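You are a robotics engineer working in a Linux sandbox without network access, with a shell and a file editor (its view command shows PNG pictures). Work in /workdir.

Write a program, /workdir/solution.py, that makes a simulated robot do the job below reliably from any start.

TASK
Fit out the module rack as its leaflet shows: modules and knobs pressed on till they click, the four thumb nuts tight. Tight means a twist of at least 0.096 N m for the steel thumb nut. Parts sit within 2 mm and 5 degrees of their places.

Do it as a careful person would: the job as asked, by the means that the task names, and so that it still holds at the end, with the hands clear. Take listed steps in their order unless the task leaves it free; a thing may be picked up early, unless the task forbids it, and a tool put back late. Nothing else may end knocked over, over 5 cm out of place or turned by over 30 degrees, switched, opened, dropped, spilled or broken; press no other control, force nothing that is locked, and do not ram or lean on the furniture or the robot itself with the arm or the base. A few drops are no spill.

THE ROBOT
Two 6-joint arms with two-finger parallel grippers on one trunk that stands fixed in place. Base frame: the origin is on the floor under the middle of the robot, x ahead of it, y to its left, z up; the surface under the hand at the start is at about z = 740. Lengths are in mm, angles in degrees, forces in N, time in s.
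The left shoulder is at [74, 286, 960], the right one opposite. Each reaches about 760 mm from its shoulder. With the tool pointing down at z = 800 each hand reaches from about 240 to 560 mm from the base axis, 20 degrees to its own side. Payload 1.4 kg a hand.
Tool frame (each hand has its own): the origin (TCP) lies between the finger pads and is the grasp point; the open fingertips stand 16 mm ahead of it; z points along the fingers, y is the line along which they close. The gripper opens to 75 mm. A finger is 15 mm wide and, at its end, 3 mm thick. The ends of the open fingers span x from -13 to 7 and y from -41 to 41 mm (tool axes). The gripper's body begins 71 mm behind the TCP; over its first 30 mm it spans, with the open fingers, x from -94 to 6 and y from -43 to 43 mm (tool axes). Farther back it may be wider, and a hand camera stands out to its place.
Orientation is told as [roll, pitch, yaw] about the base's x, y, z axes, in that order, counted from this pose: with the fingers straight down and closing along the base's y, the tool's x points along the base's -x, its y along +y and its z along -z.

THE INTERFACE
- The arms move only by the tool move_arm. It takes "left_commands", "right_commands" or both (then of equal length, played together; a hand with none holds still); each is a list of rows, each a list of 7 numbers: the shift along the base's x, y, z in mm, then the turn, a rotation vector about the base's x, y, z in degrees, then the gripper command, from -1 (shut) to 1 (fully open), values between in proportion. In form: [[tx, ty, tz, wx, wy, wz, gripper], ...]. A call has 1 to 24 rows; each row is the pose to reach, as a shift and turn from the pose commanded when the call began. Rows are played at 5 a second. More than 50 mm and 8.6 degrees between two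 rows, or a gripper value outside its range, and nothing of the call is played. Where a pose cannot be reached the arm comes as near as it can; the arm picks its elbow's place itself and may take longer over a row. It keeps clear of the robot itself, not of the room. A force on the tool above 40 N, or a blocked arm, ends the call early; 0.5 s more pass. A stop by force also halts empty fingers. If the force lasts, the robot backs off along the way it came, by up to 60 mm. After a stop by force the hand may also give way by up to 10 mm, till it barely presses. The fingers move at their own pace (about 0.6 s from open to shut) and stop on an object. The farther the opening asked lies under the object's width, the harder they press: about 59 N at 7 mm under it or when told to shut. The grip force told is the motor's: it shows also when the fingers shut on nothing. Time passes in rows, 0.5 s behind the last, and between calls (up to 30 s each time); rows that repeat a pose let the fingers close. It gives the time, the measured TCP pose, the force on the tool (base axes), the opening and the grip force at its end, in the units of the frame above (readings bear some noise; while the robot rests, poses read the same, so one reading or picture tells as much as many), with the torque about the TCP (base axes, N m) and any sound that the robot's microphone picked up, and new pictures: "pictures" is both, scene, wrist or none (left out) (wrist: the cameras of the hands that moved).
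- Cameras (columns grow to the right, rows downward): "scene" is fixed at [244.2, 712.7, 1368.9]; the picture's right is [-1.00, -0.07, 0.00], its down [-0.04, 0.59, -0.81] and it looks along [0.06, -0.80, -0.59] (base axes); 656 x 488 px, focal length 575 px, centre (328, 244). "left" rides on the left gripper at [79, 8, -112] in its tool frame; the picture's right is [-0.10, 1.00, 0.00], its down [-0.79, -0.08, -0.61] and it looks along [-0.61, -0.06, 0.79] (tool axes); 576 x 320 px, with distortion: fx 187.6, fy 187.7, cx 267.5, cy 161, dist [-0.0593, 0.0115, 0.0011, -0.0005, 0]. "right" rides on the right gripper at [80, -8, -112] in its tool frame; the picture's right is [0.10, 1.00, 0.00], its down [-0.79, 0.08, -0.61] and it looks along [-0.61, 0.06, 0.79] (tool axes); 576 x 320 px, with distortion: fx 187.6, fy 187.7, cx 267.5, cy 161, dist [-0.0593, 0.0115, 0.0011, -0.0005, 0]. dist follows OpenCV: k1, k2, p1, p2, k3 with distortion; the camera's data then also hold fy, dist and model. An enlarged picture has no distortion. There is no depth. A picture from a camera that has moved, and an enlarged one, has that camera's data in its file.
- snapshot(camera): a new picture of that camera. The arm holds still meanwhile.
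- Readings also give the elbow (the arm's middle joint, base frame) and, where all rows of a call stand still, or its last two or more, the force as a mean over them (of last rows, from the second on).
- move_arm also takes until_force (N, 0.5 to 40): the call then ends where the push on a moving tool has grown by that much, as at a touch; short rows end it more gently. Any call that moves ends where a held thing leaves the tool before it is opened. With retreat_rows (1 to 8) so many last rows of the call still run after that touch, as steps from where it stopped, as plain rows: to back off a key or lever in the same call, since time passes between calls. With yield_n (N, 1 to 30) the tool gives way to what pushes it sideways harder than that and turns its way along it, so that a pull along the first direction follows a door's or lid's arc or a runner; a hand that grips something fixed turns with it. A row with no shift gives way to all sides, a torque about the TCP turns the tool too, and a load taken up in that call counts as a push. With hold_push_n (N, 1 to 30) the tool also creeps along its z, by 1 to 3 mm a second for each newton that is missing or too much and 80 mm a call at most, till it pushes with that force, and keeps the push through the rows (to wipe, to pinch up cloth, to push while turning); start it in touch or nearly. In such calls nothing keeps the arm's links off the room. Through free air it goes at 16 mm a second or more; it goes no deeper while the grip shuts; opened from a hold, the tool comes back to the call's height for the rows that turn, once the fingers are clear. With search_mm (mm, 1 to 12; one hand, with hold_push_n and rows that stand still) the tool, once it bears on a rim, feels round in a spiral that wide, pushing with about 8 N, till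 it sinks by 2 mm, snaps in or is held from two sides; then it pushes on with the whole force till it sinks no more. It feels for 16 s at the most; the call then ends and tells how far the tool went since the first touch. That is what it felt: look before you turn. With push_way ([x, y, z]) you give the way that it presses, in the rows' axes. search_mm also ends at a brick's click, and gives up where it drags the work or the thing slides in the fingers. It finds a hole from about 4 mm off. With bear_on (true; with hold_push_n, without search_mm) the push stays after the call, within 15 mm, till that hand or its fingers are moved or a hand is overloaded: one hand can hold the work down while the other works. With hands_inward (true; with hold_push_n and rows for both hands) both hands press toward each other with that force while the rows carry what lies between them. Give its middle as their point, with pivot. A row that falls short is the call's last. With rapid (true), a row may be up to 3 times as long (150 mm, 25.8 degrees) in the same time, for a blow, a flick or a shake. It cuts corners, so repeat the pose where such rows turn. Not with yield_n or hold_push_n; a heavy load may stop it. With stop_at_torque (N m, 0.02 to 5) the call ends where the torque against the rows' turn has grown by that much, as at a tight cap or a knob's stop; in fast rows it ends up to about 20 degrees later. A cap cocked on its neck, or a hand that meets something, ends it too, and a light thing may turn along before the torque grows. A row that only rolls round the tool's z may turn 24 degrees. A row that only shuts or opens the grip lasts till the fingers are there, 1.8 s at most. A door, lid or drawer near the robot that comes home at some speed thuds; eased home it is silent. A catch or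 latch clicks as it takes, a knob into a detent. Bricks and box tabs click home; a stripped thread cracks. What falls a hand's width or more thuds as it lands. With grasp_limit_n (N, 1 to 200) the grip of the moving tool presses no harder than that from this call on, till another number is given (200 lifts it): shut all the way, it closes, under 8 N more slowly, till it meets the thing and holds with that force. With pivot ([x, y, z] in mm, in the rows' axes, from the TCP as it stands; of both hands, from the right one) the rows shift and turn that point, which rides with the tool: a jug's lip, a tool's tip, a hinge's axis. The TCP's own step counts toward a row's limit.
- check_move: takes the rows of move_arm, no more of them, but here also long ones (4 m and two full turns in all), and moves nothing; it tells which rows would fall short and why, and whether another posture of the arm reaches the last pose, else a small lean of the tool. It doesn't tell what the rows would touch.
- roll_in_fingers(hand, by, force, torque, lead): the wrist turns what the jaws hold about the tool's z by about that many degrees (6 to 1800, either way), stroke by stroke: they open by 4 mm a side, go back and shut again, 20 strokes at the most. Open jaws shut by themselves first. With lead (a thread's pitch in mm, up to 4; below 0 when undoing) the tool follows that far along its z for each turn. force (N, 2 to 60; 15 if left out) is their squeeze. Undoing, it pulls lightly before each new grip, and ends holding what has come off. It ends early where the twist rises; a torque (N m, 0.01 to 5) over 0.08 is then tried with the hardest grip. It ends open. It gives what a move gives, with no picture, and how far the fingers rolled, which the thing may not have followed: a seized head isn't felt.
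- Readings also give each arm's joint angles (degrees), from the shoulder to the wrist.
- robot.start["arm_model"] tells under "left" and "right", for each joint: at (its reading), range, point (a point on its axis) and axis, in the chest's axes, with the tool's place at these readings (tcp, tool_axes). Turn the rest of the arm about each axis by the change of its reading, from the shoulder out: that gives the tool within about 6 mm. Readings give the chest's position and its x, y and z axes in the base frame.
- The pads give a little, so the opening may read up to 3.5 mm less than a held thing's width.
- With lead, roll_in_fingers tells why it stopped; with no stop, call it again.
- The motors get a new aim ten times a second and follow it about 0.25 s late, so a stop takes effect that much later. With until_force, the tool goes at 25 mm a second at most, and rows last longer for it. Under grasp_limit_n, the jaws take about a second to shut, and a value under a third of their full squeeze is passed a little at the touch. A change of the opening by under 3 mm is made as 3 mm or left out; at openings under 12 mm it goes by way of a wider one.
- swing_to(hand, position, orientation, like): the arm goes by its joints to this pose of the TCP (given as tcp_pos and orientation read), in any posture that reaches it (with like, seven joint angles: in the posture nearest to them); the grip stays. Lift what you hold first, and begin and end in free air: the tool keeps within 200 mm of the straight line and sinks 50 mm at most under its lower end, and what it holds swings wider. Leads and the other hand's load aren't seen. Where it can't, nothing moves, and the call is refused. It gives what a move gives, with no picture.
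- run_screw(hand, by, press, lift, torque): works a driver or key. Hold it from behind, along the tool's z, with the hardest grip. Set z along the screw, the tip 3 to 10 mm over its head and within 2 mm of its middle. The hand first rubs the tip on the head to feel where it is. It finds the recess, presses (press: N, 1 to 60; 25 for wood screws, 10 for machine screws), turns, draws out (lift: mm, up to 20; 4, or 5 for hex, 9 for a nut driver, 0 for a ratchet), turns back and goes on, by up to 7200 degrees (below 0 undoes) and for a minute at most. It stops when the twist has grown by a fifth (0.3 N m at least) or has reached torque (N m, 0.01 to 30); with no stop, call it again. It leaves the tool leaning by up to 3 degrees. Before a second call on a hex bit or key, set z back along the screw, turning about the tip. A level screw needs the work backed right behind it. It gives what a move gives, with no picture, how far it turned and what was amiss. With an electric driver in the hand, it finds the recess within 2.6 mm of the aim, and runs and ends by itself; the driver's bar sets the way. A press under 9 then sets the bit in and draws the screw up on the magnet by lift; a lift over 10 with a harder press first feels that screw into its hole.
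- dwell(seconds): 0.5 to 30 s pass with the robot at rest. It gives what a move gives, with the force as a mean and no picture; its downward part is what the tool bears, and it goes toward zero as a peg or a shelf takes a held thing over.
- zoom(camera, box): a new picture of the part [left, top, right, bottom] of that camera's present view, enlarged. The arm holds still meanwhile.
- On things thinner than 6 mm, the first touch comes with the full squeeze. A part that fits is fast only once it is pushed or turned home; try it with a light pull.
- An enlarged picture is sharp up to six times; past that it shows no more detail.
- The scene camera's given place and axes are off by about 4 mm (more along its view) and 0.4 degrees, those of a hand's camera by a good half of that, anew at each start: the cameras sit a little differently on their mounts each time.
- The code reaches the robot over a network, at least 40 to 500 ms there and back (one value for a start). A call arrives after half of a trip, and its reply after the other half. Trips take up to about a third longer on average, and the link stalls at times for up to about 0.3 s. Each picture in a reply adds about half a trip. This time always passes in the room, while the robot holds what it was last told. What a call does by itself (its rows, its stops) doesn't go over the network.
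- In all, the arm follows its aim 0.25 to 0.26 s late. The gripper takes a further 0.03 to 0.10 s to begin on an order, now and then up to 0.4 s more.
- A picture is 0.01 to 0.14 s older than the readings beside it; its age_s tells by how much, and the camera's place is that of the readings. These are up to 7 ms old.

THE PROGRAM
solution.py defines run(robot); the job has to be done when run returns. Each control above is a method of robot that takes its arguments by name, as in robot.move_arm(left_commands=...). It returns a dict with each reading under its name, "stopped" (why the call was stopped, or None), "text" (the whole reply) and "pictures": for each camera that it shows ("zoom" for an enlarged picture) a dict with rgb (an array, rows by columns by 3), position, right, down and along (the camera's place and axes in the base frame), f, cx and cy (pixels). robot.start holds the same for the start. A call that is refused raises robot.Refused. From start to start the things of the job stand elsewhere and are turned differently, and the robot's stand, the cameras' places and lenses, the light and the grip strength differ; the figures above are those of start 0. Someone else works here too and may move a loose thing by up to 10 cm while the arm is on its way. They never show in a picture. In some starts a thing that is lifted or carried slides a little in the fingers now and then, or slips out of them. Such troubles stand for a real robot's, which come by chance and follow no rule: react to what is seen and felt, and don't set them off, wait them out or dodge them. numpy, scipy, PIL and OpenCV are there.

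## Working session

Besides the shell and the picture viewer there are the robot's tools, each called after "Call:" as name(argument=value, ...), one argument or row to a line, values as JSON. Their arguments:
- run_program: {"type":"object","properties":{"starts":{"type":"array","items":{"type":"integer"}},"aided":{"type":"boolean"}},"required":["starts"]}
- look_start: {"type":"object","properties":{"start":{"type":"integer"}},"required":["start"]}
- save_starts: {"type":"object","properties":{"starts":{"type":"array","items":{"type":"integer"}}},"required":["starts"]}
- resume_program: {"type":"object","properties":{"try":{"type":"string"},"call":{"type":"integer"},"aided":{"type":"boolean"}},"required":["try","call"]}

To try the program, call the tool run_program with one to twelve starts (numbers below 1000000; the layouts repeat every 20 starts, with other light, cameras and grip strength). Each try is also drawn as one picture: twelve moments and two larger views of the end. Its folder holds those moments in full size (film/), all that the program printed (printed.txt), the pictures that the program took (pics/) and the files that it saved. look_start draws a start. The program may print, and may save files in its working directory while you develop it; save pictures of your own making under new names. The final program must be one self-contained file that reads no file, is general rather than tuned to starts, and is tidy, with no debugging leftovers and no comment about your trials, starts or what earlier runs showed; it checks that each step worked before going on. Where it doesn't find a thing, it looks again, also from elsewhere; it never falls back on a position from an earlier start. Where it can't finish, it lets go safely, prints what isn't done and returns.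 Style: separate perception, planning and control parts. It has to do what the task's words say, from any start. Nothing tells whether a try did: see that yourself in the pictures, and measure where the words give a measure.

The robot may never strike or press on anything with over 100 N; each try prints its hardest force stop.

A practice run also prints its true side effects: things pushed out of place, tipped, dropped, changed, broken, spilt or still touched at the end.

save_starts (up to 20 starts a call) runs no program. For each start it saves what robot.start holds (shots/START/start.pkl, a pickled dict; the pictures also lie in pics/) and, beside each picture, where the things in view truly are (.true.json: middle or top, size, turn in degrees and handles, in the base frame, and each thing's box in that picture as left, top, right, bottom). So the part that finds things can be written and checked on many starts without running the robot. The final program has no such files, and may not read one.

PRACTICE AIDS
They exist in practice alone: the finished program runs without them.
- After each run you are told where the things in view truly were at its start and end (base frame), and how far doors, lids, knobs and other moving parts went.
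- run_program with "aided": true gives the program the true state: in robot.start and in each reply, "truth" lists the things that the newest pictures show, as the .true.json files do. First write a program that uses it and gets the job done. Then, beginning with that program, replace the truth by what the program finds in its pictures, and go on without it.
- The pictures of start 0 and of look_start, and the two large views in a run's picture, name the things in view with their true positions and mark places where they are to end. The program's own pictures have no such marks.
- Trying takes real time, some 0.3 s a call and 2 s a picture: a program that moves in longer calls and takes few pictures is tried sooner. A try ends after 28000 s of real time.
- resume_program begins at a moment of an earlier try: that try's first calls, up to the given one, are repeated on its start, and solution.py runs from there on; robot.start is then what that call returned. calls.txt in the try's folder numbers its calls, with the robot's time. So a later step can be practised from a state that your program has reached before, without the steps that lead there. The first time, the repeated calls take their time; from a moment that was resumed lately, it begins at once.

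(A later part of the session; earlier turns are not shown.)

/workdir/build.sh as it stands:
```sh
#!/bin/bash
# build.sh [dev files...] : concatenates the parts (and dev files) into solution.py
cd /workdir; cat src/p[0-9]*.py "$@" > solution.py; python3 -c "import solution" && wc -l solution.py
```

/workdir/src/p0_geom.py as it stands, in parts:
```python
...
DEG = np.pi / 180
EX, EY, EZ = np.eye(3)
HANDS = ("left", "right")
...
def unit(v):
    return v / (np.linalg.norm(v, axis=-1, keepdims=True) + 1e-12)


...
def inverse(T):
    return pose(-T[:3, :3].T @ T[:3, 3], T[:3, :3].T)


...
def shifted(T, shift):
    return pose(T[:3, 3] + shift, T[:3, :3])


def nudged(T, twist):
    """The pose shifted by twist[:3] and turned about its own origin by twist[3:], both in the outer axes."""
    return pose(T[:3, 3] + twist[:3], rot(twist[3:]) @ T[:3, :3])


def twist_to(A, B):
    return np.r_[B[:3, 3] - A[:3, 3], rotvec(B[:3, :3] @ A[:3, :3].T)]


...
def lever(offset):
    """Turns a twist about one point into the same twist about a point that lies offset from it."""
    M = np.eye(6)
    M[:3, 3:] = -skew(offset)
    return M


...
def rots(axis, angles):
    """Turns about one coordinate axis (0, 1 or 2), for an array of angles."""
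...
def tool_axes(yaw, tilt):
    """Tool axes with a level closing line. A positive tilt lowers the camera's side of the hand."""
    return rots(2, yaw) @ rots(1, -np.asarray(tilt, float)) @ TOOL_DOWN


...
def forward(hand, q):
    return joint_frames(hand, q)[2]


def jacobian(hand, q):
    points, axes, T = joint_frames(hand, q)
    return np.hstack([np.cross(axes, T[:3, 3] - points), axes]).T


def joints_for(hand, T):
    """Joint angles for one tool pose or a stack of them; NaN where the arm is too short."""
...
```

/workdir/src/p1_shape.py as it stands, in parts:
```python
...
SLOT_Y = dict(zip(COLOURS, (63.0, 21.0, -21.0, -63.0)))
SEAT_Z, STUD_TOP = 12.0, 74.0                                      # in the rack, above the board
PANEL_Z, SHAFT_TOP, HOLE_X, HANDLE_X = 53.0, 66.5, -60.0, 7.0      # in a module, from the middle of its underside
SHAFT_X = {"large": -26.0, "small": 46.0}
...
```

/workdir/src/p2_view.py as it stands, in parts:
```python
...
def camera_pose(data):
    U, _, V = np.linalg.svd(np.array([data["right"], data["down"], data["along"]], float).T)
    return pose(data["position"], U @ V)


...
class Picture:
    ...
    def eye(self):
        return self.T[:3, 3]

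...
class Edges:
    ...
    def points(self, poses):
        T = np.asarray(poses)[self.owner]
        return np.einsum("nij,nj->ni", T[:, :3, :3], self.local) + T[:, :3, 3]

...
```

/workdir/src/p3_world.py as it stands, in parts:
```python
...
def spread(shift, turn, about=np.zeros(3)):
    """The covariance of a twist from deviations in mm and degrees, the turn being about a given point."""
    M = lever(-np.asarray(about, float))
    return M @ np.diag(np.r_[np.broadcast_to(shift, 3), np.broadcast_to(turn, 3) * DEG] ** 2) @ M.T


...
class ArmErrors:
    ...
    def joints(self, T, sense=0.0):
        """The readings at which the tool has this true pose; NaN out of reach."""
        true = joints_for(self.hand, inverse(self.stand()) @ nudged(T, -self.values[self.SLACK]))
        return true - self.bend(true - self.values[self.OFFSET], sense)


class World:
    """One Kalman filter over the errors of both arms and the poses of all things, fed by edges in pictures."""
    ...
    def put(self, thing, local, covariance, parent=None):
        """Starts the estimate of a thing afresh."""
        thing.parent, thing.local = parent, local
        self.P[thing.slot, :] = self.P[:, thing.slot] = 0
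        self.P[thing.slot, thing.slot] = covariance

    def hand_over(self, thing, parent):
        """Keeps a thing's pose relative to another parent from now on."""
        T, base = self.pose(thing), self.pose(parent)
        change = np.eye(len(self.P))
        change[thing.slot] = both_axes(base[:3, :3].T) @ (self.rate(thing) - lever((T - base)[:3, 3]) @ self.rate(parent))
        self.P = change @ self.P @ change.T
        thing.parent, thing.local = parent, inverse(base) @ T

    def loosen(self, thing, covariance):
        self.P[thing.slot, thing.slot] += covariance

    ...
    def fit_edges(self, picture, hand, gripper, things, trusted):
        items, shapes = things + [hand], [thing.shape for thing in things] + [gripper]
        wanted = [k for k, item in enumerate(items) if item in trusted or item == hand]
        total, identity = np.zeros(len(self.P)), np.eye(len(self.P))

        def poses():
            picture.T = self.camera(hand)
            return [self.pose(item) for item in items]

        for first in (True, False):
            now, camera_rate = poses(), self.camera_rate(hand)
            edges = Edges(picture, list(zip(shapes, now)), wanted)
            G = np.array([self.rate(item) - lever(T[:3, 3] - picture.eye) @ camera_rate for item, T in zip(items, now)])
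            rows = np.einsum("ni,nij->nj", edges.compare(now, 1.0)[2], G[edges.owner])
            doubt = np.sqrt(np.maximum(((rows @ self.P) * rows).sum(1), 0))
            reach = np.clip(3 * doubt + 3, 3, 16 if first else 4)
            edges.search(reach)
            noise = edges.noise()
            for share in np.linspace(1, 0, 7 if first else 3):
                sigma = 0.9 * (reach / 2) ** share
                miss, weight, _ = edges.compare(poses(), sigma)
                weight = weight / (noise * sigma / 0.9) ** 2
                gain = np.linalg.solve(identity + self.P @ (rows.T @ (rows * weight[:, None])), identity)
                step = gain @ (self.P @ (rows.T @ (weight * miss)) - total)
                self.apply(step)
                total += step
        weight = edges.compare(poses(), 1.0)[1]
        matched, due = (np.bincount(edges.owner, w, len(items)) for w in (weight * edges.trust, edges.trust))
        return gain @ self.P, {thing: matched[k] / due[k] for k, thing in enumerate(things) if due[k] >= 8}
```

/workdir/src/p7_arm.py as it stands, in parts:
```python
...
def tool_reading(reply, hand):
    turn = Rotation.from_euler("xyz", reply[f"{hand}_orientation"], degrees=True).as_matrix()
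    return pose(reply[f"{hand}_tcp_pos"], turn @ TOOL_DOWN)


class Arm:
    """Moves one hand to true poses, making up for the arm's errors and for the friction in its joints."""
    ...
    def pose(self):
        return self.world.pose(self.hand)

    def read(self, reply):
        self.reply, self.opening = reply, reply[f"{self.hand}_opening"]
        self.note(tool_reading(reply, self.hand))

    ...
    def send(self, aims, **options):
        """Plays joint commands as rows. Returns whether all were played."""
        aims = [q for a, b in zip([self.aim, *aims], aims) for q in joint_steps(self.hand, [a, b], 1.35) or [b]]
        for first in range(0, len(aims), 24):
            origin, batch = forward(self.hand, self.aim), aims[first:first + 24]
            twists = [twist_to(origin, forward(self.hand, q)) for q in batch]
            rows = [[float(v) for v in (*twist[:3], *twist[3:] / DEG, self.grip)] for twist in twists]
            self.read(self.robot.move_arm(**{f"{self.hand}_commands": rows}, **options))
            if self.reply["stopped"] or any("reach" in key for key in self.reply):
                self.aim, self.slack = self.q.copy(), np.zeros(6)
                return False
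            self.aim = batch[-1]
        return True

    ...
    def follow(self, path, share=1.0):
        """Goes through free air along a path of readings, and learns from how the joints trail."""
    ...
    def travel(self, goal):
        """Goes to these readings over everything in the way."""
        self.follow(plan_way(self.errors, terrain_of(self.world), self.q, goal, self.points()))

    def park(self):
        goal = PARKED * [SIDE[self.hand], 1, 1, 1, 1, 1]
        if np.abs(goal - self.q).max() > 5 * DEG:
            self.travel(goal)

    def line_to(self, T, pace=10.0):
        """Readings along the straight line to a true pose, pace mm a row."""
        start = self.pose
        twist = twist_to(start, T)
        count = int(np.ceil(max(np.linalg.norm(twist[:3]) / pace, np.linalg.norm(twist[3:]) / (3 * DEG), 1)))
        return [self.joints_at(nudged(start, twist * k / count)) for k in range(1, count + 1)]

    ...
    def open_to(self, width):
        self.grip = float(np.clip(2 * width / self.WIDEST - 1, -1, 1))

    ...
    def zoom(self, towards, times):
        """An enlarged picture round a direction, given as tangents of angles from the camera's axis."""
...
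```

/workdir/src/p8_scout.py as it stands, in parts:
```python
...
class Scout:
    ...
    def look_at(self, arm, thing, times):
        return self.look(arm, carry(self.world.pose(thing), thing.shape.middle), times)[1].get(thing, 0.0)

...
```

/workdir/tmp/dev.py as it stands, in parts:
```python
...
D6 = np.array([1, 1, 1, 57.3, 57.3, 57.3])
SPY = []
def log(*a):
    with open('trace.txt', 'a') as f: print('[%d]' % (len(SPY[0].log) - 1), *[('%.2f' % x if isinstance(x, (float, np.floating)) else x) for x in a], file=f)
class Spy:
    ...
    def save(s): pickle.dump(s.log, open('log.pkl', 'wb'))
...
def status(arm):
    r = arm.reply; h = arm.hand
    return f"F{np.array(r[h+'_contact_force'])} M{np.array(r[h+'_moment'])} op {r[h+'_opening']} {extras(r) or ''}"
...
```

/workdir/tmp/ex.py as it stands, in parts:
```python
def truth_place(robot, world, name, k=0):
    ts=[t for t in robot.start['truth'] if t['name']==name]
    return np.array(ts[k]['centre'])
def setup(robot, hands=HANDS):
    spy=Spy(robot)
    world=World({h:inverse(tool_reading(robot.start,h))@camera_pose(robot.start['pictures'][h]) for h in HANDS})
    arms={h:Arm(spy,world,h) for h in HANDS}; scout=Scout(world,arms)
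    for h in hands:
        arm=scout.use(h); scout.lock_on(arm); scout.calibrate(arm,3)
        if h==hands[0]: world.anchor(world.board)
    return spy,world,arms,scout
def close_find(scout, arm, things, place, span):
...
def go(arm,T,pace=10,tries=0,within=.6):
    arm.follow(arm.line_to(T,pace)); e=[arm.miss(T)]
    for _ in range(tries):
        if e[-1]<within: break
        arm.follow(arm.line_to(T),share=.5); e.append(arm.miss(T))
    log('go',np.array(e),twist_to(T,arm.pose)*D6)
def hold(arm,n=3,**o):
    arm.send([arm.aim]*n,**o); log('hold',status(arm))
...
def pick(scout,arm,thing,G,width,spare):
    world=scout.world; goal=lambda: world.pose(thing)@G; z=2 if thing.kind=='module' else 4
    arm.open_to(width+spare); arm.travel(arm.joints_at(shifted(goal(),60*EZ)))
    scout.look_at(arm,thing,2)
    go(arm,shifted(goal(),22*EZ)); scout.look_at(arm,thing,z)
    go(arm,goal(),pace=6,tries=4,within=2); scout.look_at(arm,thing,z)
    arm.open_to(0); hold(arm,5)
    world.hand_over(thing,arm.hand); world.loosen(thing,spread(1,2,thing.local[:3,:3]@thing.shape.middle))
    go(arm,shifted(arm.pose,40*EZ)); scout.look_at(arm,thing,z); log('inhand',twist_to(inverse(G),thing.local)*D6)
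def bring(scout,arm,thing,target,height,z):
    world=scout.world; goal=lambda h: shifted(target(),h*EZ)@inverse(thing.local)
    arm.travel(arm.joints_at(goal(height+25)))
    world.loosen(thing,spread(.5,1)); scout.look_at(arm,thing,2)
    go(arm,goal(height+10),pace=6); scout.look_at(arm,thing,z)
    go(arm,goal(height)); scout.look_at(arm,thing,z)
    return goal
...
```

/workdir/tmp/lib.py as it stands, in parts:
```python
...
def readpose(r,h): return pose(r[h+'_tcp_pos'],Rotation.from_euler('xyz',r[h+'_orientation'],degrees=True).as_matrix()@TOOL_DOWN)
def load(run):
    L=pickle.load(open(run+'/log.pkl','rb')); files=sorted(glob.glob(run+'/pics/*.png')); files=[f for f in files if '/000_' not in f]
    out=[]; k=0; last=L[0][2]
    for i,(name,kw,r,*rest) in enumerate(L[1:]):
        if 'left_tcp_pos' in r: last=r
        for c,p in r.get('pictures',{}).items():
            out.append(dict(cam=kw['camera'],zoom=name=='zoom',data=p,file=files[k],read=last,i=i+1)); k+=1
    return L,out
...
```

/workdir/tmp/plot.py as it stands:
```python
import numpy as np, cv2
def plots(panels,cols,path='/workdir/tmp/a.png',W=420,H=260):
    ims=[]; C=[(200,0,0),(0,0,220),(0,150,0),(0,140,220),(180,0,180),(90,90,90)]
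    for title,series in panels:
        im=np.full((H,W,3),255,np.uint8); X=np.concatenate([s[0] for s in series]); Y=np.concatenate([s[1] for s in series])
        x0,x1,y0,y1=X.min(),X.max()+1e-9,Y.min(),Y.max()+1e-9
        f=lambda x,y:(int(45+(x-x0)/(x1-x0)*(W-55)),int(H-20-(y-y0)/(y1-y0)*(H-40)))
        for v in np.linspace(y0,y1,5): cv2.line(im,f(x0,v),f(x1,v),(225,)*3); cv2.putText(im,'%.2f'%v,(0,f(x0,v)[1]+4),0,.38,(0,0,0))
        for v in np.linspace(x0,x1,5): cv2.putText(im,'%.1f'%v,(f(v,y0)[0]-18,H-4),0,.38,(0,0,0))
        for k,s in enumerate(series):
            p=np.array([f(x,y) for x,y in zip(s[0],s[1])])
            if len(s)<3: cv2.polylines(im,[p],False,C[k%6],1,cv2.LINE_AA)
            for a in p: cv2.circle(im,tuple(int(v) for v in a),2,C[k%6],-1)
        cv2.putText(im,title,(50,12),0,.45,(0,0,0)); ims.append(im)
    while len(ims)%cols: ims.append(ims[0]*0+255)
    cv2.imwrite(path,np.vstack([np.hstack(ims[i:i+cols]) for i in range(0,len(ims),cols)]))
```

```bash
cd /workdir && sed -n '/inhand/,$p' runs/014_start1/trace.txt | grep -v -e '  see' -e '\] go' -e '^right_' -e '^chest' | sed "s/'hold_push_n'/hp/; s/'push_way': \[0, 0, -1\]//" | cut -c1-330
```

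```text
[27] inhand [ 0.8  0.2 -1.2 -0.2  0.1 -0. ]
[38] raw 3.8s {hp: 10, } F[ 7.2 -2.8  6.9] M[ 0.2  0.3 -0. ] op 25.5 
[38] REL [ 1.1 -0.8  0.6 -0.3 -0.9 -0. ]
[39] raw 3.8s {hp: 16, } F[ 3.3 -1.8 13.8] M[0.3 0.4 0.1] op 25.5 
[39] REL [ 2.2 -1.4 -1.1 -0.7 -1.7 -0. ]
[40] raw 3.8s {hp: 22, } F[ 1.1  0.3 20.5] M[0.6 0.3 0.1] op 25.5 {'heard': 'snap'}
[40] REL [ 3.  -1.4 -3.  -0.7 -2.1 -0. ]
[40] .06]
left joints allow a turn about the tool's z of: [150.0, -80.0]
heard: snap
[41] raw 1.6s {} F[-0.1  0.2 19.1] M[0.5 0.2 0.1] op 40.7 
[41] REL [ 5.6 -5.6 -4.1 -1.3 -2.7 -0.1]
[42] raw 1.9s {} F[-8.5  5.6 -0.4] M[-0.  -0.1 -0. ] op 40.3 
[42] REL [ 9.9 -4.1 76.2]
[43] swing [-2.8  1.3 -6.8  0.5  0.7 -0.1] F[-3.1  1.7 -2.3] M[-0.1 -0.1  0. ] op 40.3 
[44] REL [ 2.3 -2.2 -0.9 -2.2 -1.  -0. ]
[47] verdict blue large knob 0.68 0.14 [284.5 202.1 750. ]
[54] hold F[0.1 0.3 3.1] M[0. 0. 0.] op 20.4 
[56] inhand [-0.9  0.  -1.5 -0.  -1.6 -0.2]
[63] TRY (0, 0) [ 0.4 -0.9  5.1 -0.2  0.1  0.2]
[64] raw 3.2s {hp: 3, } F[ 4.5 -2.3  6.4] M[ 0.1  0.1 -0. ] op 20.4 
[64] REL [ 0.7 -1.   1.8 -0.3 -0.   0.2]
[65] raw 17.0s {hp: 5, , 'search_mm': 5} F[ 3.9 -2.7  7.1] M[ 0.  -0.1  0.1] op 20.4 {'the left tool went since the first touch': [-0.5, -0.2, 0.1]}
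[65] REL [ 0.5 -1.6  0.9 -2.5 -3.7  0.1]
[66] raw 1.7s {} F[-1.1  1.  -3.6] M[ 0.  -0.1  0. ] op 20.4 
[66] UP [-21.8  13.6  11.4   0.9   1.6   0. ]
[67] swing [ 0.7  0.1  3.9 -0.3 -0.3  0.2] F[-7.   5.  -0.7] M[-0.  -0.1 -0. ] op 20.4 
[70] TRY (1, 0) [ 0.2  0.5  2.8  0.2  0.2 -0.1]
[71] raw 3.1s {hp: 3, } F[ 3.3 -2.6  5.3] M[ 0.1  0.1 -0. ] op 20.4 
[71] REL [ 4.7 -2.4  1.8 -0.4 -0.7 -0. ]
[72] raw 17.2s {hp: 5, , 'search_mm': 5} F[ 5.4 -1.9  8.7] M[ 0.1  0.1 -0.1] op 20.4 {'the left tool went since the first touch': [-0.1, -0.8, 0.3]}
[72] REL [ 4.4 -3.7  0.8 -1.4 -3.6  0.8]
[73] raw 1.8s {} F[ 1.3  0.3 -3.1] M[ 0.  -0.1 -0. ] op 20.4 
[73] UP [-15.    0.8  11.1   0.7   0.5   0.6]
[74] swing [-0.4 -2.1  5.  -0.2 -0.7  0.1] F[-7.7  4.4 -0.1] M[-0.  -0.1  0.1] op 20.4 
[79] TRY (0, 1.5) [-1.   1.5  2.9 -0.   0.1 -0.2]
[80] raw 3.2s {hp: 3, } F[ 6.3 -3.8  4.7] M[ 0.1  0.1 -0. ] op 20.4 
[80] REL [-1.   1.6  1.5 -0.2 -0.3 -0.1]
[81] raw 17.4s {hp: 5, , 'search_mm': 5} F[ 6.2 -2.3  8.9] M[ 0.1  0.1 -0. ] op 20.4 {'the left tool went since the first touch': [0.3, -0.6, 0.1]}
[81] REL [-0.2  0.6  1.1 -0.9 -3.9  0.9]
[82] raw 1.8s {} F[-1.8  1.  -3.5] M[ 0.  -0.1 -0. ] op 20.4 
[82] UP [-17.6   5.1  11.4   0.9  -0.1   0.7]
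[83] swing [-1.  -1.3  3.6  0.1 -0.7  0.1] F[-8.3  3.3 -1.2] M[-0.  -0.1  0.1] op 20.4 
[85] TRY (-2, 0) [-3.4  0.4  3.7 -0.1  0.2 -0.2]
[86] raw 3.3s {hp: 3, } F[ 1.1 -0.5  2.9] M[0.  0.1 0. ] op 20.4 
[86] REL [-2.4 -0.2  1.7 -0.3 -0.  -0.2]
[87] raw 2.4s {hp: 5, , 'search_mm': 5} F[ 0.  -0.6  1.7] M[ 0.  -0.  -0.1] op 20.4 {'stopped': 'stopped in row 3 (left hand): it sank and bears again, or is held from two sides; the commanded pose is now the measured one', 'the left tool went since the first touch': [0.4, 0.1, -8.6], 'stopped in row 3 (left hand)': 'it sank and
[87] REL [-1.7 -0.6 -6.9 -0.3 -0.1 -0.2]
[88] raw 1.8s {} F[ 0.2  1.2 -2.6] M[-0. -0. -0.] op 20.4 
[88] UP [-4.4  1.1 21.7  0.4  1.1 -0.2]
[89] swing [ 0.1 -1.5  1.  -0.2  0.1 -0.2] F[1.2 0.6 0. ] M[-0.1  0.  -0. ] op 20.4 
[91] TRY (0, -2.5) [-0.5 -2.3  5.2  0.2 -0.  -0. ]
[92] raw 3.2s {hp: 3, } F[ 2.9 -0.6  4.3] M[ 0.1  0.1 -0. ] op 20.4 
[92] REL [-1.4 -2.1  2.3  0.2  0.1 -0.1]
[93] raw 17.2s {hp: 5, , 'search_mm': 5} F[ 5.  -1.7  8.9] M[ 0.1 -0.  -0.1] op 20.4 {'the left tool went since the first touch': [0.1, -0.6, -0.1]}
[93] REL [-1.6 -3.8  0.8 -0.2 -3.1  0.2]
[94] raw 1.8s {} F[ 0.9 -0.1 -2.3] M[-0.  -0.1 -0. ] op 20.4 
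[94] UP [-20.6   2.6  10.7   2.    0.9   0.1]
[95] swing [-0.2 -2.   4.7 -0.2 -0.8 -0.1] F[-6.8  4.1 -0.7] M[ 0.  -0.1  0. ] op 20.4 
[98] TRY (3, 0) [2.4 0.8 3.5 0.  0.1 0.1]
[99] raw 3.2s {hp: 3, } F[ 1.4 -0.7  5.1] M[ 0.1  0.1 -0. ] op 20.4 
[99] REL [ 4.2 -0.4  1.3 -0.1 -0.1 -0. ]
[100] raw 17.2s {hp: 5, , 'search_mm': 5} F[ 6.7 -1.4  8.1] M[ 0.1 -0.  -0. ] op 20.4 {'the left tool went since the first touch': [-0.1, -0.5, 0.3]}
[100] REL [ 4.2 -2.4  0.9 -1.  -4.  -0.2]
[101] raw 1.8s {} F[-1.6  1.1 -2.6] M[-0. -0. -0.] op 20.4 
[101] UP [-15.1   5.   10.8   1.3   0.2  -0.4]
[102] swing [-0.6 -1.6  2.7  0.1 -0.5 -0.2] F[-8.6  5.1 -1.5] M[ 0.  -0.1  0.1] op 20.4 
[107] TRY (0, 3.5) [-0.6  4.1  2.   0.  -0.   0.1]
[108] raw 3.2s {hp: 3, } F[ 6.2 -4.2  5.3] M[ 0.   0.1 -0. ] op 20.4 
[108] REL [-0.5  3.8  1.8 -0.  -0.1  0.1]
[109] raw 17.2s {hp: 5, , 'search_mm': 5} F[ 5.5 -1.9  8.7] M[ 0.1  0.1 -0.1] op 20.4 {'the left tool went since the first touch': [0.4, -0.7, 0.0]}
[109] REL [-0.3  2.   0.7 -0.6 -3.   0.3]
[110] raw 1.8s {} F[-1.9  2.7 -1.8] M[ 0.  -0.1 -0. ] op 20.4 
[110] UP [-15.2   7.5  11.2   1.5   0.3   0.1]
[111] swing [-0.1 -1.7  3.  -0.2 -0.7 -0. ] F[-6.1  2.6 -0.9] M[ 0.  -0.1  0.1] op 20.4 
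[113] TRY (-3, -2) [-2.7 -2.2  3.8 -0.2  0.1  0.3]
[114] raw 3.2s {hp: 3, } F[ 3.8 -1.4  5. ] M[ 0.1  0.  -0. ] op 20.4 
[114] REL [-3.5 -2.7  2.  -0.2  0.1  0.2]
[115] raw 17.0s {hp: 5, , 'search_mm': 5} F[ 5.3 -1.5  8.8] M[ 0.1 -0.1 -0. ] op 20.4 {'the left tool went since the first touch': [0.2, -0.7, -0.2]}
[115] REL [-3.9 -4.6  0.6 -1.2 -2.8  0.3]
[116] raw 1.8s {} F[-7.   5.2 -2.1] M[-0.  -0.1 -0. ] op 20.4 
[116] UP [-21.5   0.3  13.4   0.8   1.2   0.1]
[117] swing [-0.3 -1.4  4.  -0.2 -0.4 -0.1] F[-3.2  1.4 -0.5] M[-0.  -0.1  0.1] op 20.4 
[123] raw 17.8s {hp: 25, , 'search_mm': 5} F[ 4.6 -0.3 12.3] M[ 0.2  0.1 -0. ] op 20.4 {'the left tool went since the first touch': [0.5, -0.8, 0.1]}
[123] REL [ 1.6 -2.6  0.1 -1.2 -4.6 -0.3]
[124] raw 1.6s {} F[ 1.5 -0.3  6.2] M[-0.1 -0.  -0. ] op 36.3 
[125] raw 2.0s {} F[-1.6  1.2 -2. ] M[ 0.  -0.1 -0. ] op 36.6 
[126] swing [-1.9  0.4 -5.8  0.3  0.5 -0.1] F[-2.3  1.4 -1.1] M[-0.1 -0.  -0. ] op 36.6 
[127] REL [ -6.3   0.7 -12.5  -0.5  -2.8   0. ]
```

```bash
cd /workdir
cat > tmp/e3.py <<'E'
def run(robot):
    spy=Spy(robot); rec=[]; rng=np.random.default_rng(1)
    try:
        world=World({h:inverse(tool_reading(robot.start,h))@camera_pose(robot.start['pictures'][h]) for h in HANDS})
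        arms={h:Arm(spy,world,h) for h in HANDS}; arms['right'].park(); arm=arms['left']
        for ip,T in enumerate((pose((460,40,900),tool_axes(-20*DEG,12*DEG)),pose((460,40,860),tool_axes(-30*DEG,30*DEG)),pose((330,150,880),tool_axes(20*DEG,0)))):
            q0=joints_for('left',T); arm.travel(q0); c=q0
            for name,mask,amp in (('rest',[0]*6,0),('J6',[0,0,0,0,0,1],2),('J1',[1,0,0,0,0,0],2),('J4',[0,0,0,1,0,0],2),('J2',[0,1,0,0,0,0],2),('J6t',[0,0,0,0,0,1],.1),('J1b',[1,0,0,0,0,0],6)):
                for i in range(8):
                    arm.send([c-amp*DEG*np.array(mask)]*2+[c]*2); rec.append((ip,name,c,arm.q,tool_reading(arm.reply,'left'),arm.reply['left_contact_force']))
        pickle.dump(rec,open('rec.pkl','wb'))
    except Exception: log(traceback.format_exc())
    finally: spy.save()
E
./build.sh tmp/dev.py tmp/e3.py; python3 - <<'E'
import json,numpy as np
for s in range(20):
    d=json.load(open(f'/workdir/shots/{s}/pics/000_scene.json')); print(s,np.round(d['position']),np.round(d['along'],2),d['f'],d.get('dist'),end=' | ')
E
```

```text
1485 solution.py
0 [ 244.  713. 1369.] [ 0.06 -0.8  -0.59] 575.3 None | 1 [  16.  725. 1358.] [ 0.33 -0.77 -0.54] 623.9 None | 2 [  55.  822. 1422.] [ 0.32 -0.73 -0.61] 615.1 None | 3 [  19.    5. 1486.] [ 0.47  0.04 -0.88] 288.8 None | 4 [ 157.  631. 1430.] [ 0.34 -0.69 -0.63] 604.1 None | 5 [  81.  705. 1340.] [ 0.34 -0.74 -0.58] 626.6 None | 6 [ 215.   87. 1798.] [ 0.1  -0.07 -0.99] 539.5 None | 7 [ 194. -554. 1503.] [ 0.33  0.62 -0.71] 670.4 None | 8 [ 143. -102. 1714.] [ 0.25  0.26 -0.93] 622.1 None | 9 [ -72.  718. 1131.] [ 0.51 -0.8  -0.32] 575.0 None | 10 [ 233.  301. 1790.] [ 0.22 -0.32 -0.92] 554.1 None | 11 [ 128.  547. 1418.] [ 0.43 -0.65 -0.63] 613.5 None | 12 [ 138. -213. 1789.] [ 0.31  0.17 -0.94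] 632.6 None | 13 [ 239.  761. 1410.] [ 0.19 -0.76 -0.62] 568.9 None | 14 [  54.  782. 1376.] [ 0.41 -0.73 -0.54] 650.6 None | 15 [  95.  729. 1414.] [ 0.36 -0.68 -0.63] 670.4 None | 16 [ 206. -524. 1628.] [ 0.23  0.5  -0.83] 527.4 None | 17 [ -26.  739. 1073.] [ 0.43 -0.88 -0.19] 640.9 None | 18 [  22.  691. 1464.] [ 0.4  -0.66 -0.63] 670.4 None | 19 [ 148.  691. 1275.] [ 0.36 -0.83 -0.43] 670.4 None | 
```

Call:
run_program(
  starts=[1],
  aided=true,
)

```text
start 1: the program ran to its end; ended at 285 s after 172 calls; force stops 0; side effects: none; picture: runs/015_start1/film.png
truly, at the start (base frame, mm): red module middle [471.0, -225.0, 786.0], turned -90.0 degrees; large red knob middle [356.0, -131.0, 758.0], turned 89.0 degrees; small red knob middle [311.0, -109.0, 758.0], turned 4.0 degrees; steel thumb nut middle [261.0, -27.0, 756.0], turned 92.0 degrees; blue module middle [471.0, 190.0, 786.0], turned -90.0 degrees; large blue knob middle [283.0, 202.0, 758.0], turned -172.0 degrees; small blue knob middle [342.0, -205.0, 758.0], turned 13.0 degrees; steel thumb nut middle [420.0, 143.0, 756.0], turned -105.0 degrees; yellow module middle [471.0, -150.0, 786.0], turned -90.0 degrees; large yellow knob middle [308.0, -17.0, 758.0], turned 152.0 degrees; small yellow knob middle [419.0, -102.0, 758.0], turned -37.0 degrees; steel thumb nut middle [358.0, -25.0, 756.0], turned -121.0 degrees; green module middle [471.0, 265.0, 786.0], turned -90.0 degrees; large green knob middle [224.0, -140.0, 753.0], turned -50.0 degrees; small green knob middle [388.0, 335.0, 758.0], turned 6.0 degrees; steel thumb nut middle [324.0, -168.0, 756.0], turned -155.0 degrees
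truly, at the end (base frame, mm): red module middle [471.0, -225.0, 786.0], turned -90.0 degrees; large red knob middle [356.0, -131.0, 758.0], turned 89.0 degrees; small red knob middle [311.0, -109.0, 758.0], turned 4.0 degrees; steel thumb nut middle [261.0, -27.0, 756.0], turned 92.0 degrees; blue module middle [471.0, 190.0, 786.0], turned -90.0 degrees; large blue knob middle [283.0, 202.0, 758.0], turned -172.0 degrees; small blue knob middle [342.0, -205.0, 758.0], turned 13.0 degrees; steel thumb nut middle [420.0, 143.0, 756.0], turned -105.0 degrees; yellow module middle [471.0, -150.0, 786.0], turned -90.0 degrees; large yellow knob middle [308.0, -17.0, 758.0], turned 152.0 degrees; small yellow knob middle [419.0, -102.0, 758.0], turned -37.0 degrees; steel thumb nut middle [358.0, -25.0, 756.0], turned -121.0 degrees; green module middle [471.0, 265.0, 786.0], turned -90.0 degrees; large green knob middle [224.0, -140.0, 753.0], turned -50.0 degrees; small green knob middle [388.0, 335.0, 758.0], turned 6.0 degrees; steel thumb nut middle [324.0, -168.0, 756.0], turned -155.0 degrees
```

```bash
cd /workdir && python3 - <<'E'
exec(open('/workdir/tmp/lib.py').read()); exec(open('/workdir/tmp/plot.py').read())
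rec=pickle.load(open('runs/015_start1/rec.pkl','rb')); P=[]
for ip in range(3):
    R=[r for r in rec if r[0]==ip]; k=np.arange(len(R)); lag=np.array([r[3]-r[2] for r in R])/DEG; e=np.array([r[4][:3,3]-forward('left',r[2])[:3,3] for r in R])
    P+=[('q-aim J1..5 (rest,J6,J1,J4,J2,J6t,J1b)',[(k,lag[:,j]) for j in range(5)]),('xyz',[(k,e[:,j]) for j in range(3)])]
plots(P,2,W=750,H=260)
E
```

```text
(no output)
```

View /workdir/tmp/a.png

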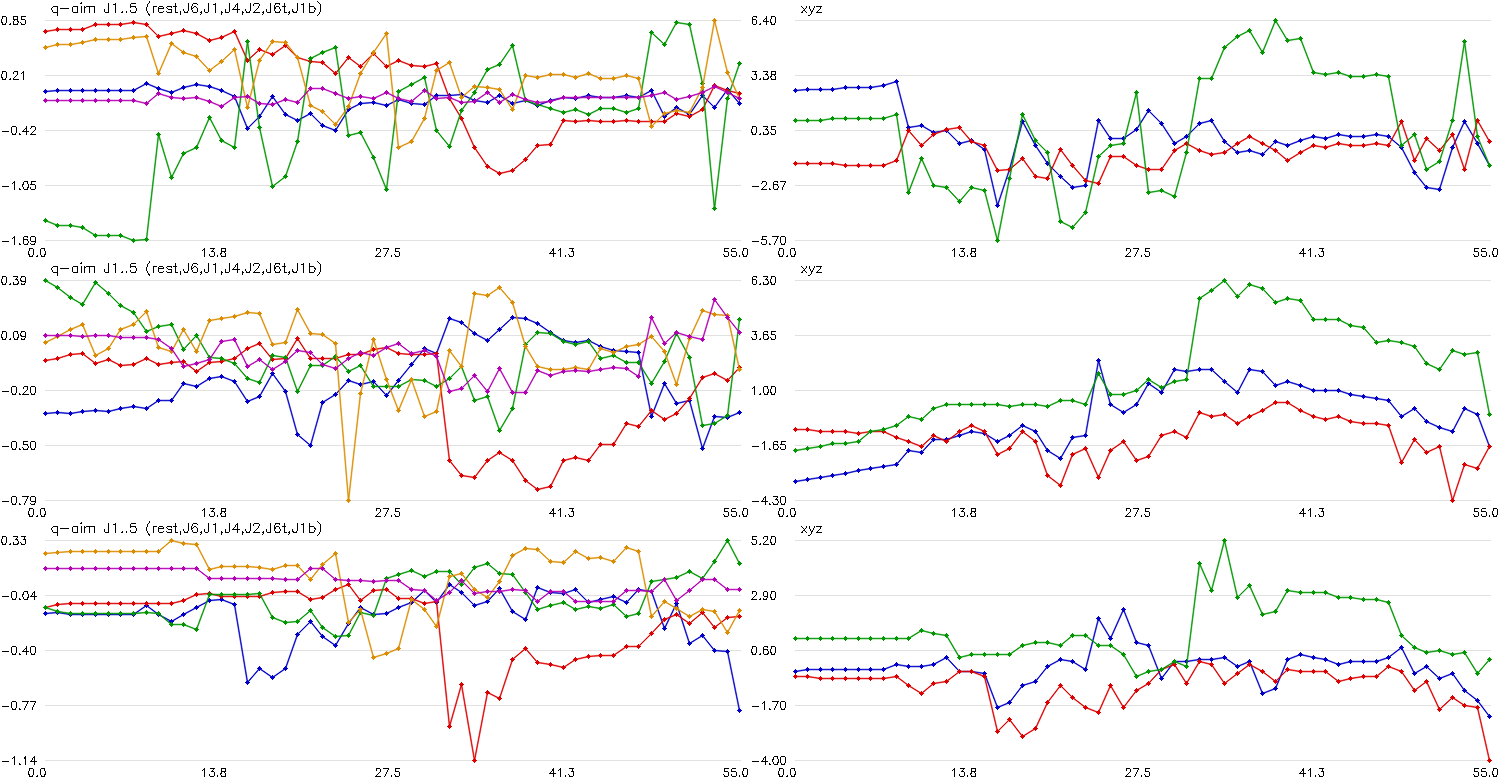

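```bash
cd /workdir && python3 - <<'E'
exec(open('/workdir/tmp/lib.py').read())
from scipy.optimize import least_squares
def series(run,h='left'):
    L=pickle.load(open(run+'/log.pkl','rb')); T=readpose(L[0][2],h); out=[]
    for i,(n,kw,r,_) in enumerate(L):
        if h+'_commands' in kw:
            row=np.array(kw[h+'_commands'][-1]); T=nudged(T,np.r_[row[:3],row[3:6]*DEG]); q=joints_for(h,readpose(r,h))
            out.append((i,joints_for(h,T)-q,q,np.r_[r[h+'_contact_force'],r[h+'_moment']]))
    return out
S=[s for s in series('runs/010_start1') if s[0]<130 and np.isfinite(s[1]).all()]
lag=np.array([s[1] for s in S]); W=np.array([s[3] for s in S]); J=np.array([jacobian('left',s[2])*np.repeat([1e-3,1],3)[:,None] for s in S])
tau=-np.einsum('nij,ni->nj',J,W)
for j in range(6): print(j,np.polyfit(lag[:,j],tau[:,j],1),np.corrcoef(lag[:,j],tau[:,j])[0,1])
def model(p):
    t=lag*p[:6]; w=np.array([1,1,1,p[6],p[6],p[6]]); Jw=J*w[None,:,None]
    return -np.einsum('nij,nj->ni',np.linalg.solve(Jw@Jw.transpose(0,2,1)+p[7]**2*np.eye(6),Jw),t)*w
for free in (0,1):
    f=lambda p:((model(p if free else np.r_[p[:6],1,0])-W)/[1,1,1,.05,.05,.05]).ravel()
    r=least_squares(f,[80,80,80,10,10,10,1,.05],loss='soft_l1'); print(r.x,(model(r.x if free else np.r_[r.x[:6],1,0])-W).std(0),W.std(0))
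E
```

```text
0 [43.7  -0.12] 0.5358212977741146
1 [85.39  0.5 ] 0.8908969919173765
2 [91.68  0.04] 0.8675688397529421
3 [-4.4   0.12] -0.1517766178296456
4 [10.56 -0.01] 0.572638895129339
5 [5.53 0.02] 0.27039439150188826
[2.46 1.99 0.47 3.06 2.58 4.15 1.   0.05] [3.16 2.02 5.38 0.1  0.1  0.04] [3.26 2.06 5.74 0.13 0.14 0.05]
[ 63.41  75.37 249.16  72.43  14.95  36.43   0.12   0.25] [2.77 1.81 1.23 0.09 0.1  0.04] [3.26 2.06 5.74 0.13 0.14 0.05]
```

```bash
cd /workdir && python3 - <<'E'
p='src/p3_world.py'; s=open(p).read()
s=s.replace('''            rows = np.einsum("ni,nij->nj", edges''','''            for k in np.flatnonzero([shape.radius < 30 for shape in shapes]):
                ray = unit(now[k][:3, 3] - picture.eye)         # the size of a small thing tells too little of its range
                G[k, :3] -= np.outer(ray, ray @ G[k, :3])
            rows = np.einsum("ni,nij->nj", edges''')
open(p,'w').write(s)
s=open('tmp/ex.py').read()
s=s.replace("world.loosen(thing,spread(1,2,thing.local[:3,:3]@thing.shape.middle))","world.loosen(thing,spread((.7,1.5,.15),1,thing.local[:3,:3]@thing.shape.middle))").replace("world.loosen(thing,spread(.5,1)); scout","world.loosen(thing,spread(.15,.3)); scout")
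s+='''
STIFF=np.array([80,80,80,10,10,10])*1000.
def press(arm,T,point,F,rows=3):
    q=arm.errors.joints(T); Jp=lever(point-T[:3,3])@jacobian(arm.hand,q); goal=q+arm.slack+Jp[:3].T@(-F*EZ)/STIFF
    arm.send(list(np.linspace(arm.aim,goal,rows+1)[1:])+[goal])
def peck(arm,goal,off,up,down,rel):
    top=shifted(goal(up),(*off,0)); arm.follow(arm.line_to(top,4)); a=rel()
    slack=arm.slack.copy(); arm.follow(arm.line_to(shifted(goal(-down),(*off,0)),2.5)); arm.slack=slack
    return a,rel()
'''
open('tmp/ex.py','w').write(s)
open('tmp/e2.py','w').write('''
def run(robot):
    rec=[]
    try:
        spy,world,arms,scout=setup(robot,('left',)); arm=arms['left']; rng=np.random.default_rng(0)
        m=world.modules['blue']; close_find(scout,arm,[m],truth_place(robot,world,'blue module')*[1,1,0]+750*EZ,35)
        pick(scout,arm,m,pose((HANDLE_X,0,66+6),tool_axes(0,22*DEG)),26,14)
        seat=lambda: world.pose(world.rack)@pose((0,SLOT_Y['blue'],SEAT_Z))
        goal=bring(scout,arm,m,seat,58,2); rel=lambda: twist_to(seat(),world.pose(m))*D6
        for h in (46,30,14,6): go(arm,goal(h),pace=5)
        for f in (6,10,14,17,20,23,26,30):
            press(arm,goal(0),seat()[:3,3]+50*EZ,f); log('REL',f,rel(),status(arm))
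            if 'heard' in arm.reply: break
        press(arm,goal(0),seat()[:3,3],0); log('REL',rel(),status(arm))
        arm.open_to(40); hold(arm); world.put(m,pose((0,SLOT_Y['blue'],SEAT_Z)),spread(.5,.3),world.rack)
        go(arm,shifted(arm.pose,50*EZ)); scout.look_at(arm,m,2); log('REL',rel())
        k=close_find(scout,arm,[t for t in world.knobs if t.colour=='blue'],truth_place(robot,world,'large blue knob'),20)
        G=inverse(world.pose(k))@pose(world.pose(k)[:3,3]+18*EZ,tool_axes(-30*DEG,22*DEG))
        pick(scout,arm,k,G,21,14)
        R0=world.pose(k)[:3,:3]; spin=rots(2,np.arctan2(R0[1,0],R0[0,0]))
        seatk=lambda: world.pose(m)@pose((SHAFT_X['large'],0,SHAFT_TOP),spin)
        goal=bring(scout,arm,k,seatk,8,4); relk=lambda: twist_to(seatk(),world.pose(k))*D6
        for i in range(50):
            off=rng.uniform(-1.3,1.3,2); a,b=peck(arm,goal,off,7,6,relk); rec.append(('knob',off,a,b))
            if i>40 and b[2]<-3: break
        for f in (3,6,9,12,15,18,22,26,30):
            press(arm,goal(-11),seatk()[:3,3],f); log('REL',f,relk(),status(arm))
            if 'heard' in arm.reply: break
        press(arm,goal(-11),seatk()[:3,3],0); log('REL',relk(),status(arm))
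        arm.open_to(36); hold(arm); world.hand_over(k,m); world.loosen(k,spread(1,1))
        go(arm,shifted(arm.pose,40*EZ)); scout.look_at(arm,k,4); log('REL',relk())
        ts=[np.array(t['centre']) for t in robot.start['truth'] if 'nut' in t['name']]; place=min(ts,key=lambda c:np.linalg.norm(c-[260,-30,750]))
        n=close_find(scout,arm,world.nuts[:1],place,20)
        G=inverse(world.pose(n))@pose(world.pose(n)[:3,3]+18.5*EZ,tool_axes(-40*DEG,0)); pick(scout,arm,n,G,18.3,14)
        R0=world.pose(n)[:3,:3]; spin=rots(2,np.arctan2(R0[1,0],R0[0,0]))
        seatn=lambda: world.pose(world.rack)@pose((HOLE_X,SLOT_Y['blue'],STUD_TOP),spin)
        goal=bring(scout,arm,n,seatn,8,4); reln=lambda: twist_to(seatn(),world.pose(n))*D6
        for i in range(40):
            off=rng.uniform(-1.3,1.3,2)*(i<30); a,b=peck(arm,goal,off,7,6,reln); rec.append(('nut',off,a,b))
            if a[2]<1 or i>30 and np.linalg.norm(b[:2])<.6: break
        log('REL',a,b,status(arm)); scout.look_at(arm,n,5)
        for i in range(3):
            t=arm.reply['clock']; r=spy.roll_in_fingers(hand='left',by=720,force=15,torque=0.15,lead=0.8); arm.read(r); log('roll',r['clock']-t,reln(),status(arm))
            arm.zoom(np.array([0,-.1]),5)
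    except Exception: log(traceback.format_exc())
    finally: SPY[0].save(); pickle.dump(rec,open('rec.pkl','wb'))
''')
E
./build.sh tmp/dev.py tmp/ex.py tmp/e2.py
```

```text
1582 solution.py
```

Call:
run_program(
  starts=[1],
  aided=true,
)

```text
start 1: the program ran to its end; ended at 98 s after 55 calls; force stops 0; side effects: none; picture: runs/016_start1/film.png
truly, at the start (base frame, mm): red module middle [471.0, -225.0, 786.0], turned -90.0 degrees; large red knob middle [356.0, -131.0, 758.0], turned 89.0 degrees; small red knob middle [311.0, -109.0, 758.0], turned 4.0 degrees; steel thumb nut middle [261.0, -27.0, 756.0], turned 92.0 degrees; blue module middle [471.0, 190.0, 786.0], turned -90.0 degrees; large blue knob middle [283.0, 202.0, 758.0], turned -172.0 degrees; small blue knob middle [342.0, -205.0, 758.0], turned 13.0 degrees; steel thumb nut middle [420.0, 143.0, 756.0], turned -105.0 degrees; yellow module middle [471.0, -150.0, 786.0], turned -90.0 degrees; large yellow knob middle [308.0, -17.0, 758.0], turned 152.0 degrees; small yellow knob middle [419.0, -102.0, 758.0], turned -37.0 degrees; steel thumb nut middle [358.0, -25.0, 756.0], turned -121.0 degrees; green module middle [471.0, 265.0, 786.0], turned -90.0 degrees; large green knob middle [224.0, -140.0, 753.0], turned -50.0 degrees; small green knob middle [388.0, 335.0, 758.0], turned 6.0 degrees; steel thumb nut middle [324.0, -168.0, 756.0], turned -155.0 degrees
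truly, at the end (base frame, mm): red module middle [471.0, -225.0, 786.0], turned -90.0 degrees; large red knob middle [356.0, -131.0, 758.0], turned 89.0 degrees; small red knob middle [311.0, -109.0, 758.0], turned 4.0 degrees; steel thumb nut middle [261.0, -27.0, 756.0], turned 92.0 degrees; blue module middle [461.0, 41.0, 799.0], turned -90.0 degrees; large blue knob middle [283.0, 202.0, 758.0], turned -172.0 degrees; small blue knob middle [342.0, -205.0, 758.0], turned 13.0 degrees; steel thumb nut middle [420.0, 143.0, 756.0], turned -105.0 degrees; yellow module middle [471.0, -150.0, 786.0], turned -90.0 degrees; large yellow knob middle [308.0, -17.0, 758.0], turned 152.0 degrees; small yellow knob middle [419.0, -102.0, 758.0], turned -37.0 degrees; steel thumb nut middle [358.0, -25.0, 756.0], turned -121.0 degrees; green module middle [470.0, 265.0, 786.0], turned -92.0 degrees; large green knob middle [224.0, -140.0, 753.0], turned -50.0 degrees; small green knob middle [388.0, 335.0, 758.0], turned 6.0 degrees; steel thumb nut middle [324.0, -168.0, 756.0], turned -155.0 degrees
```

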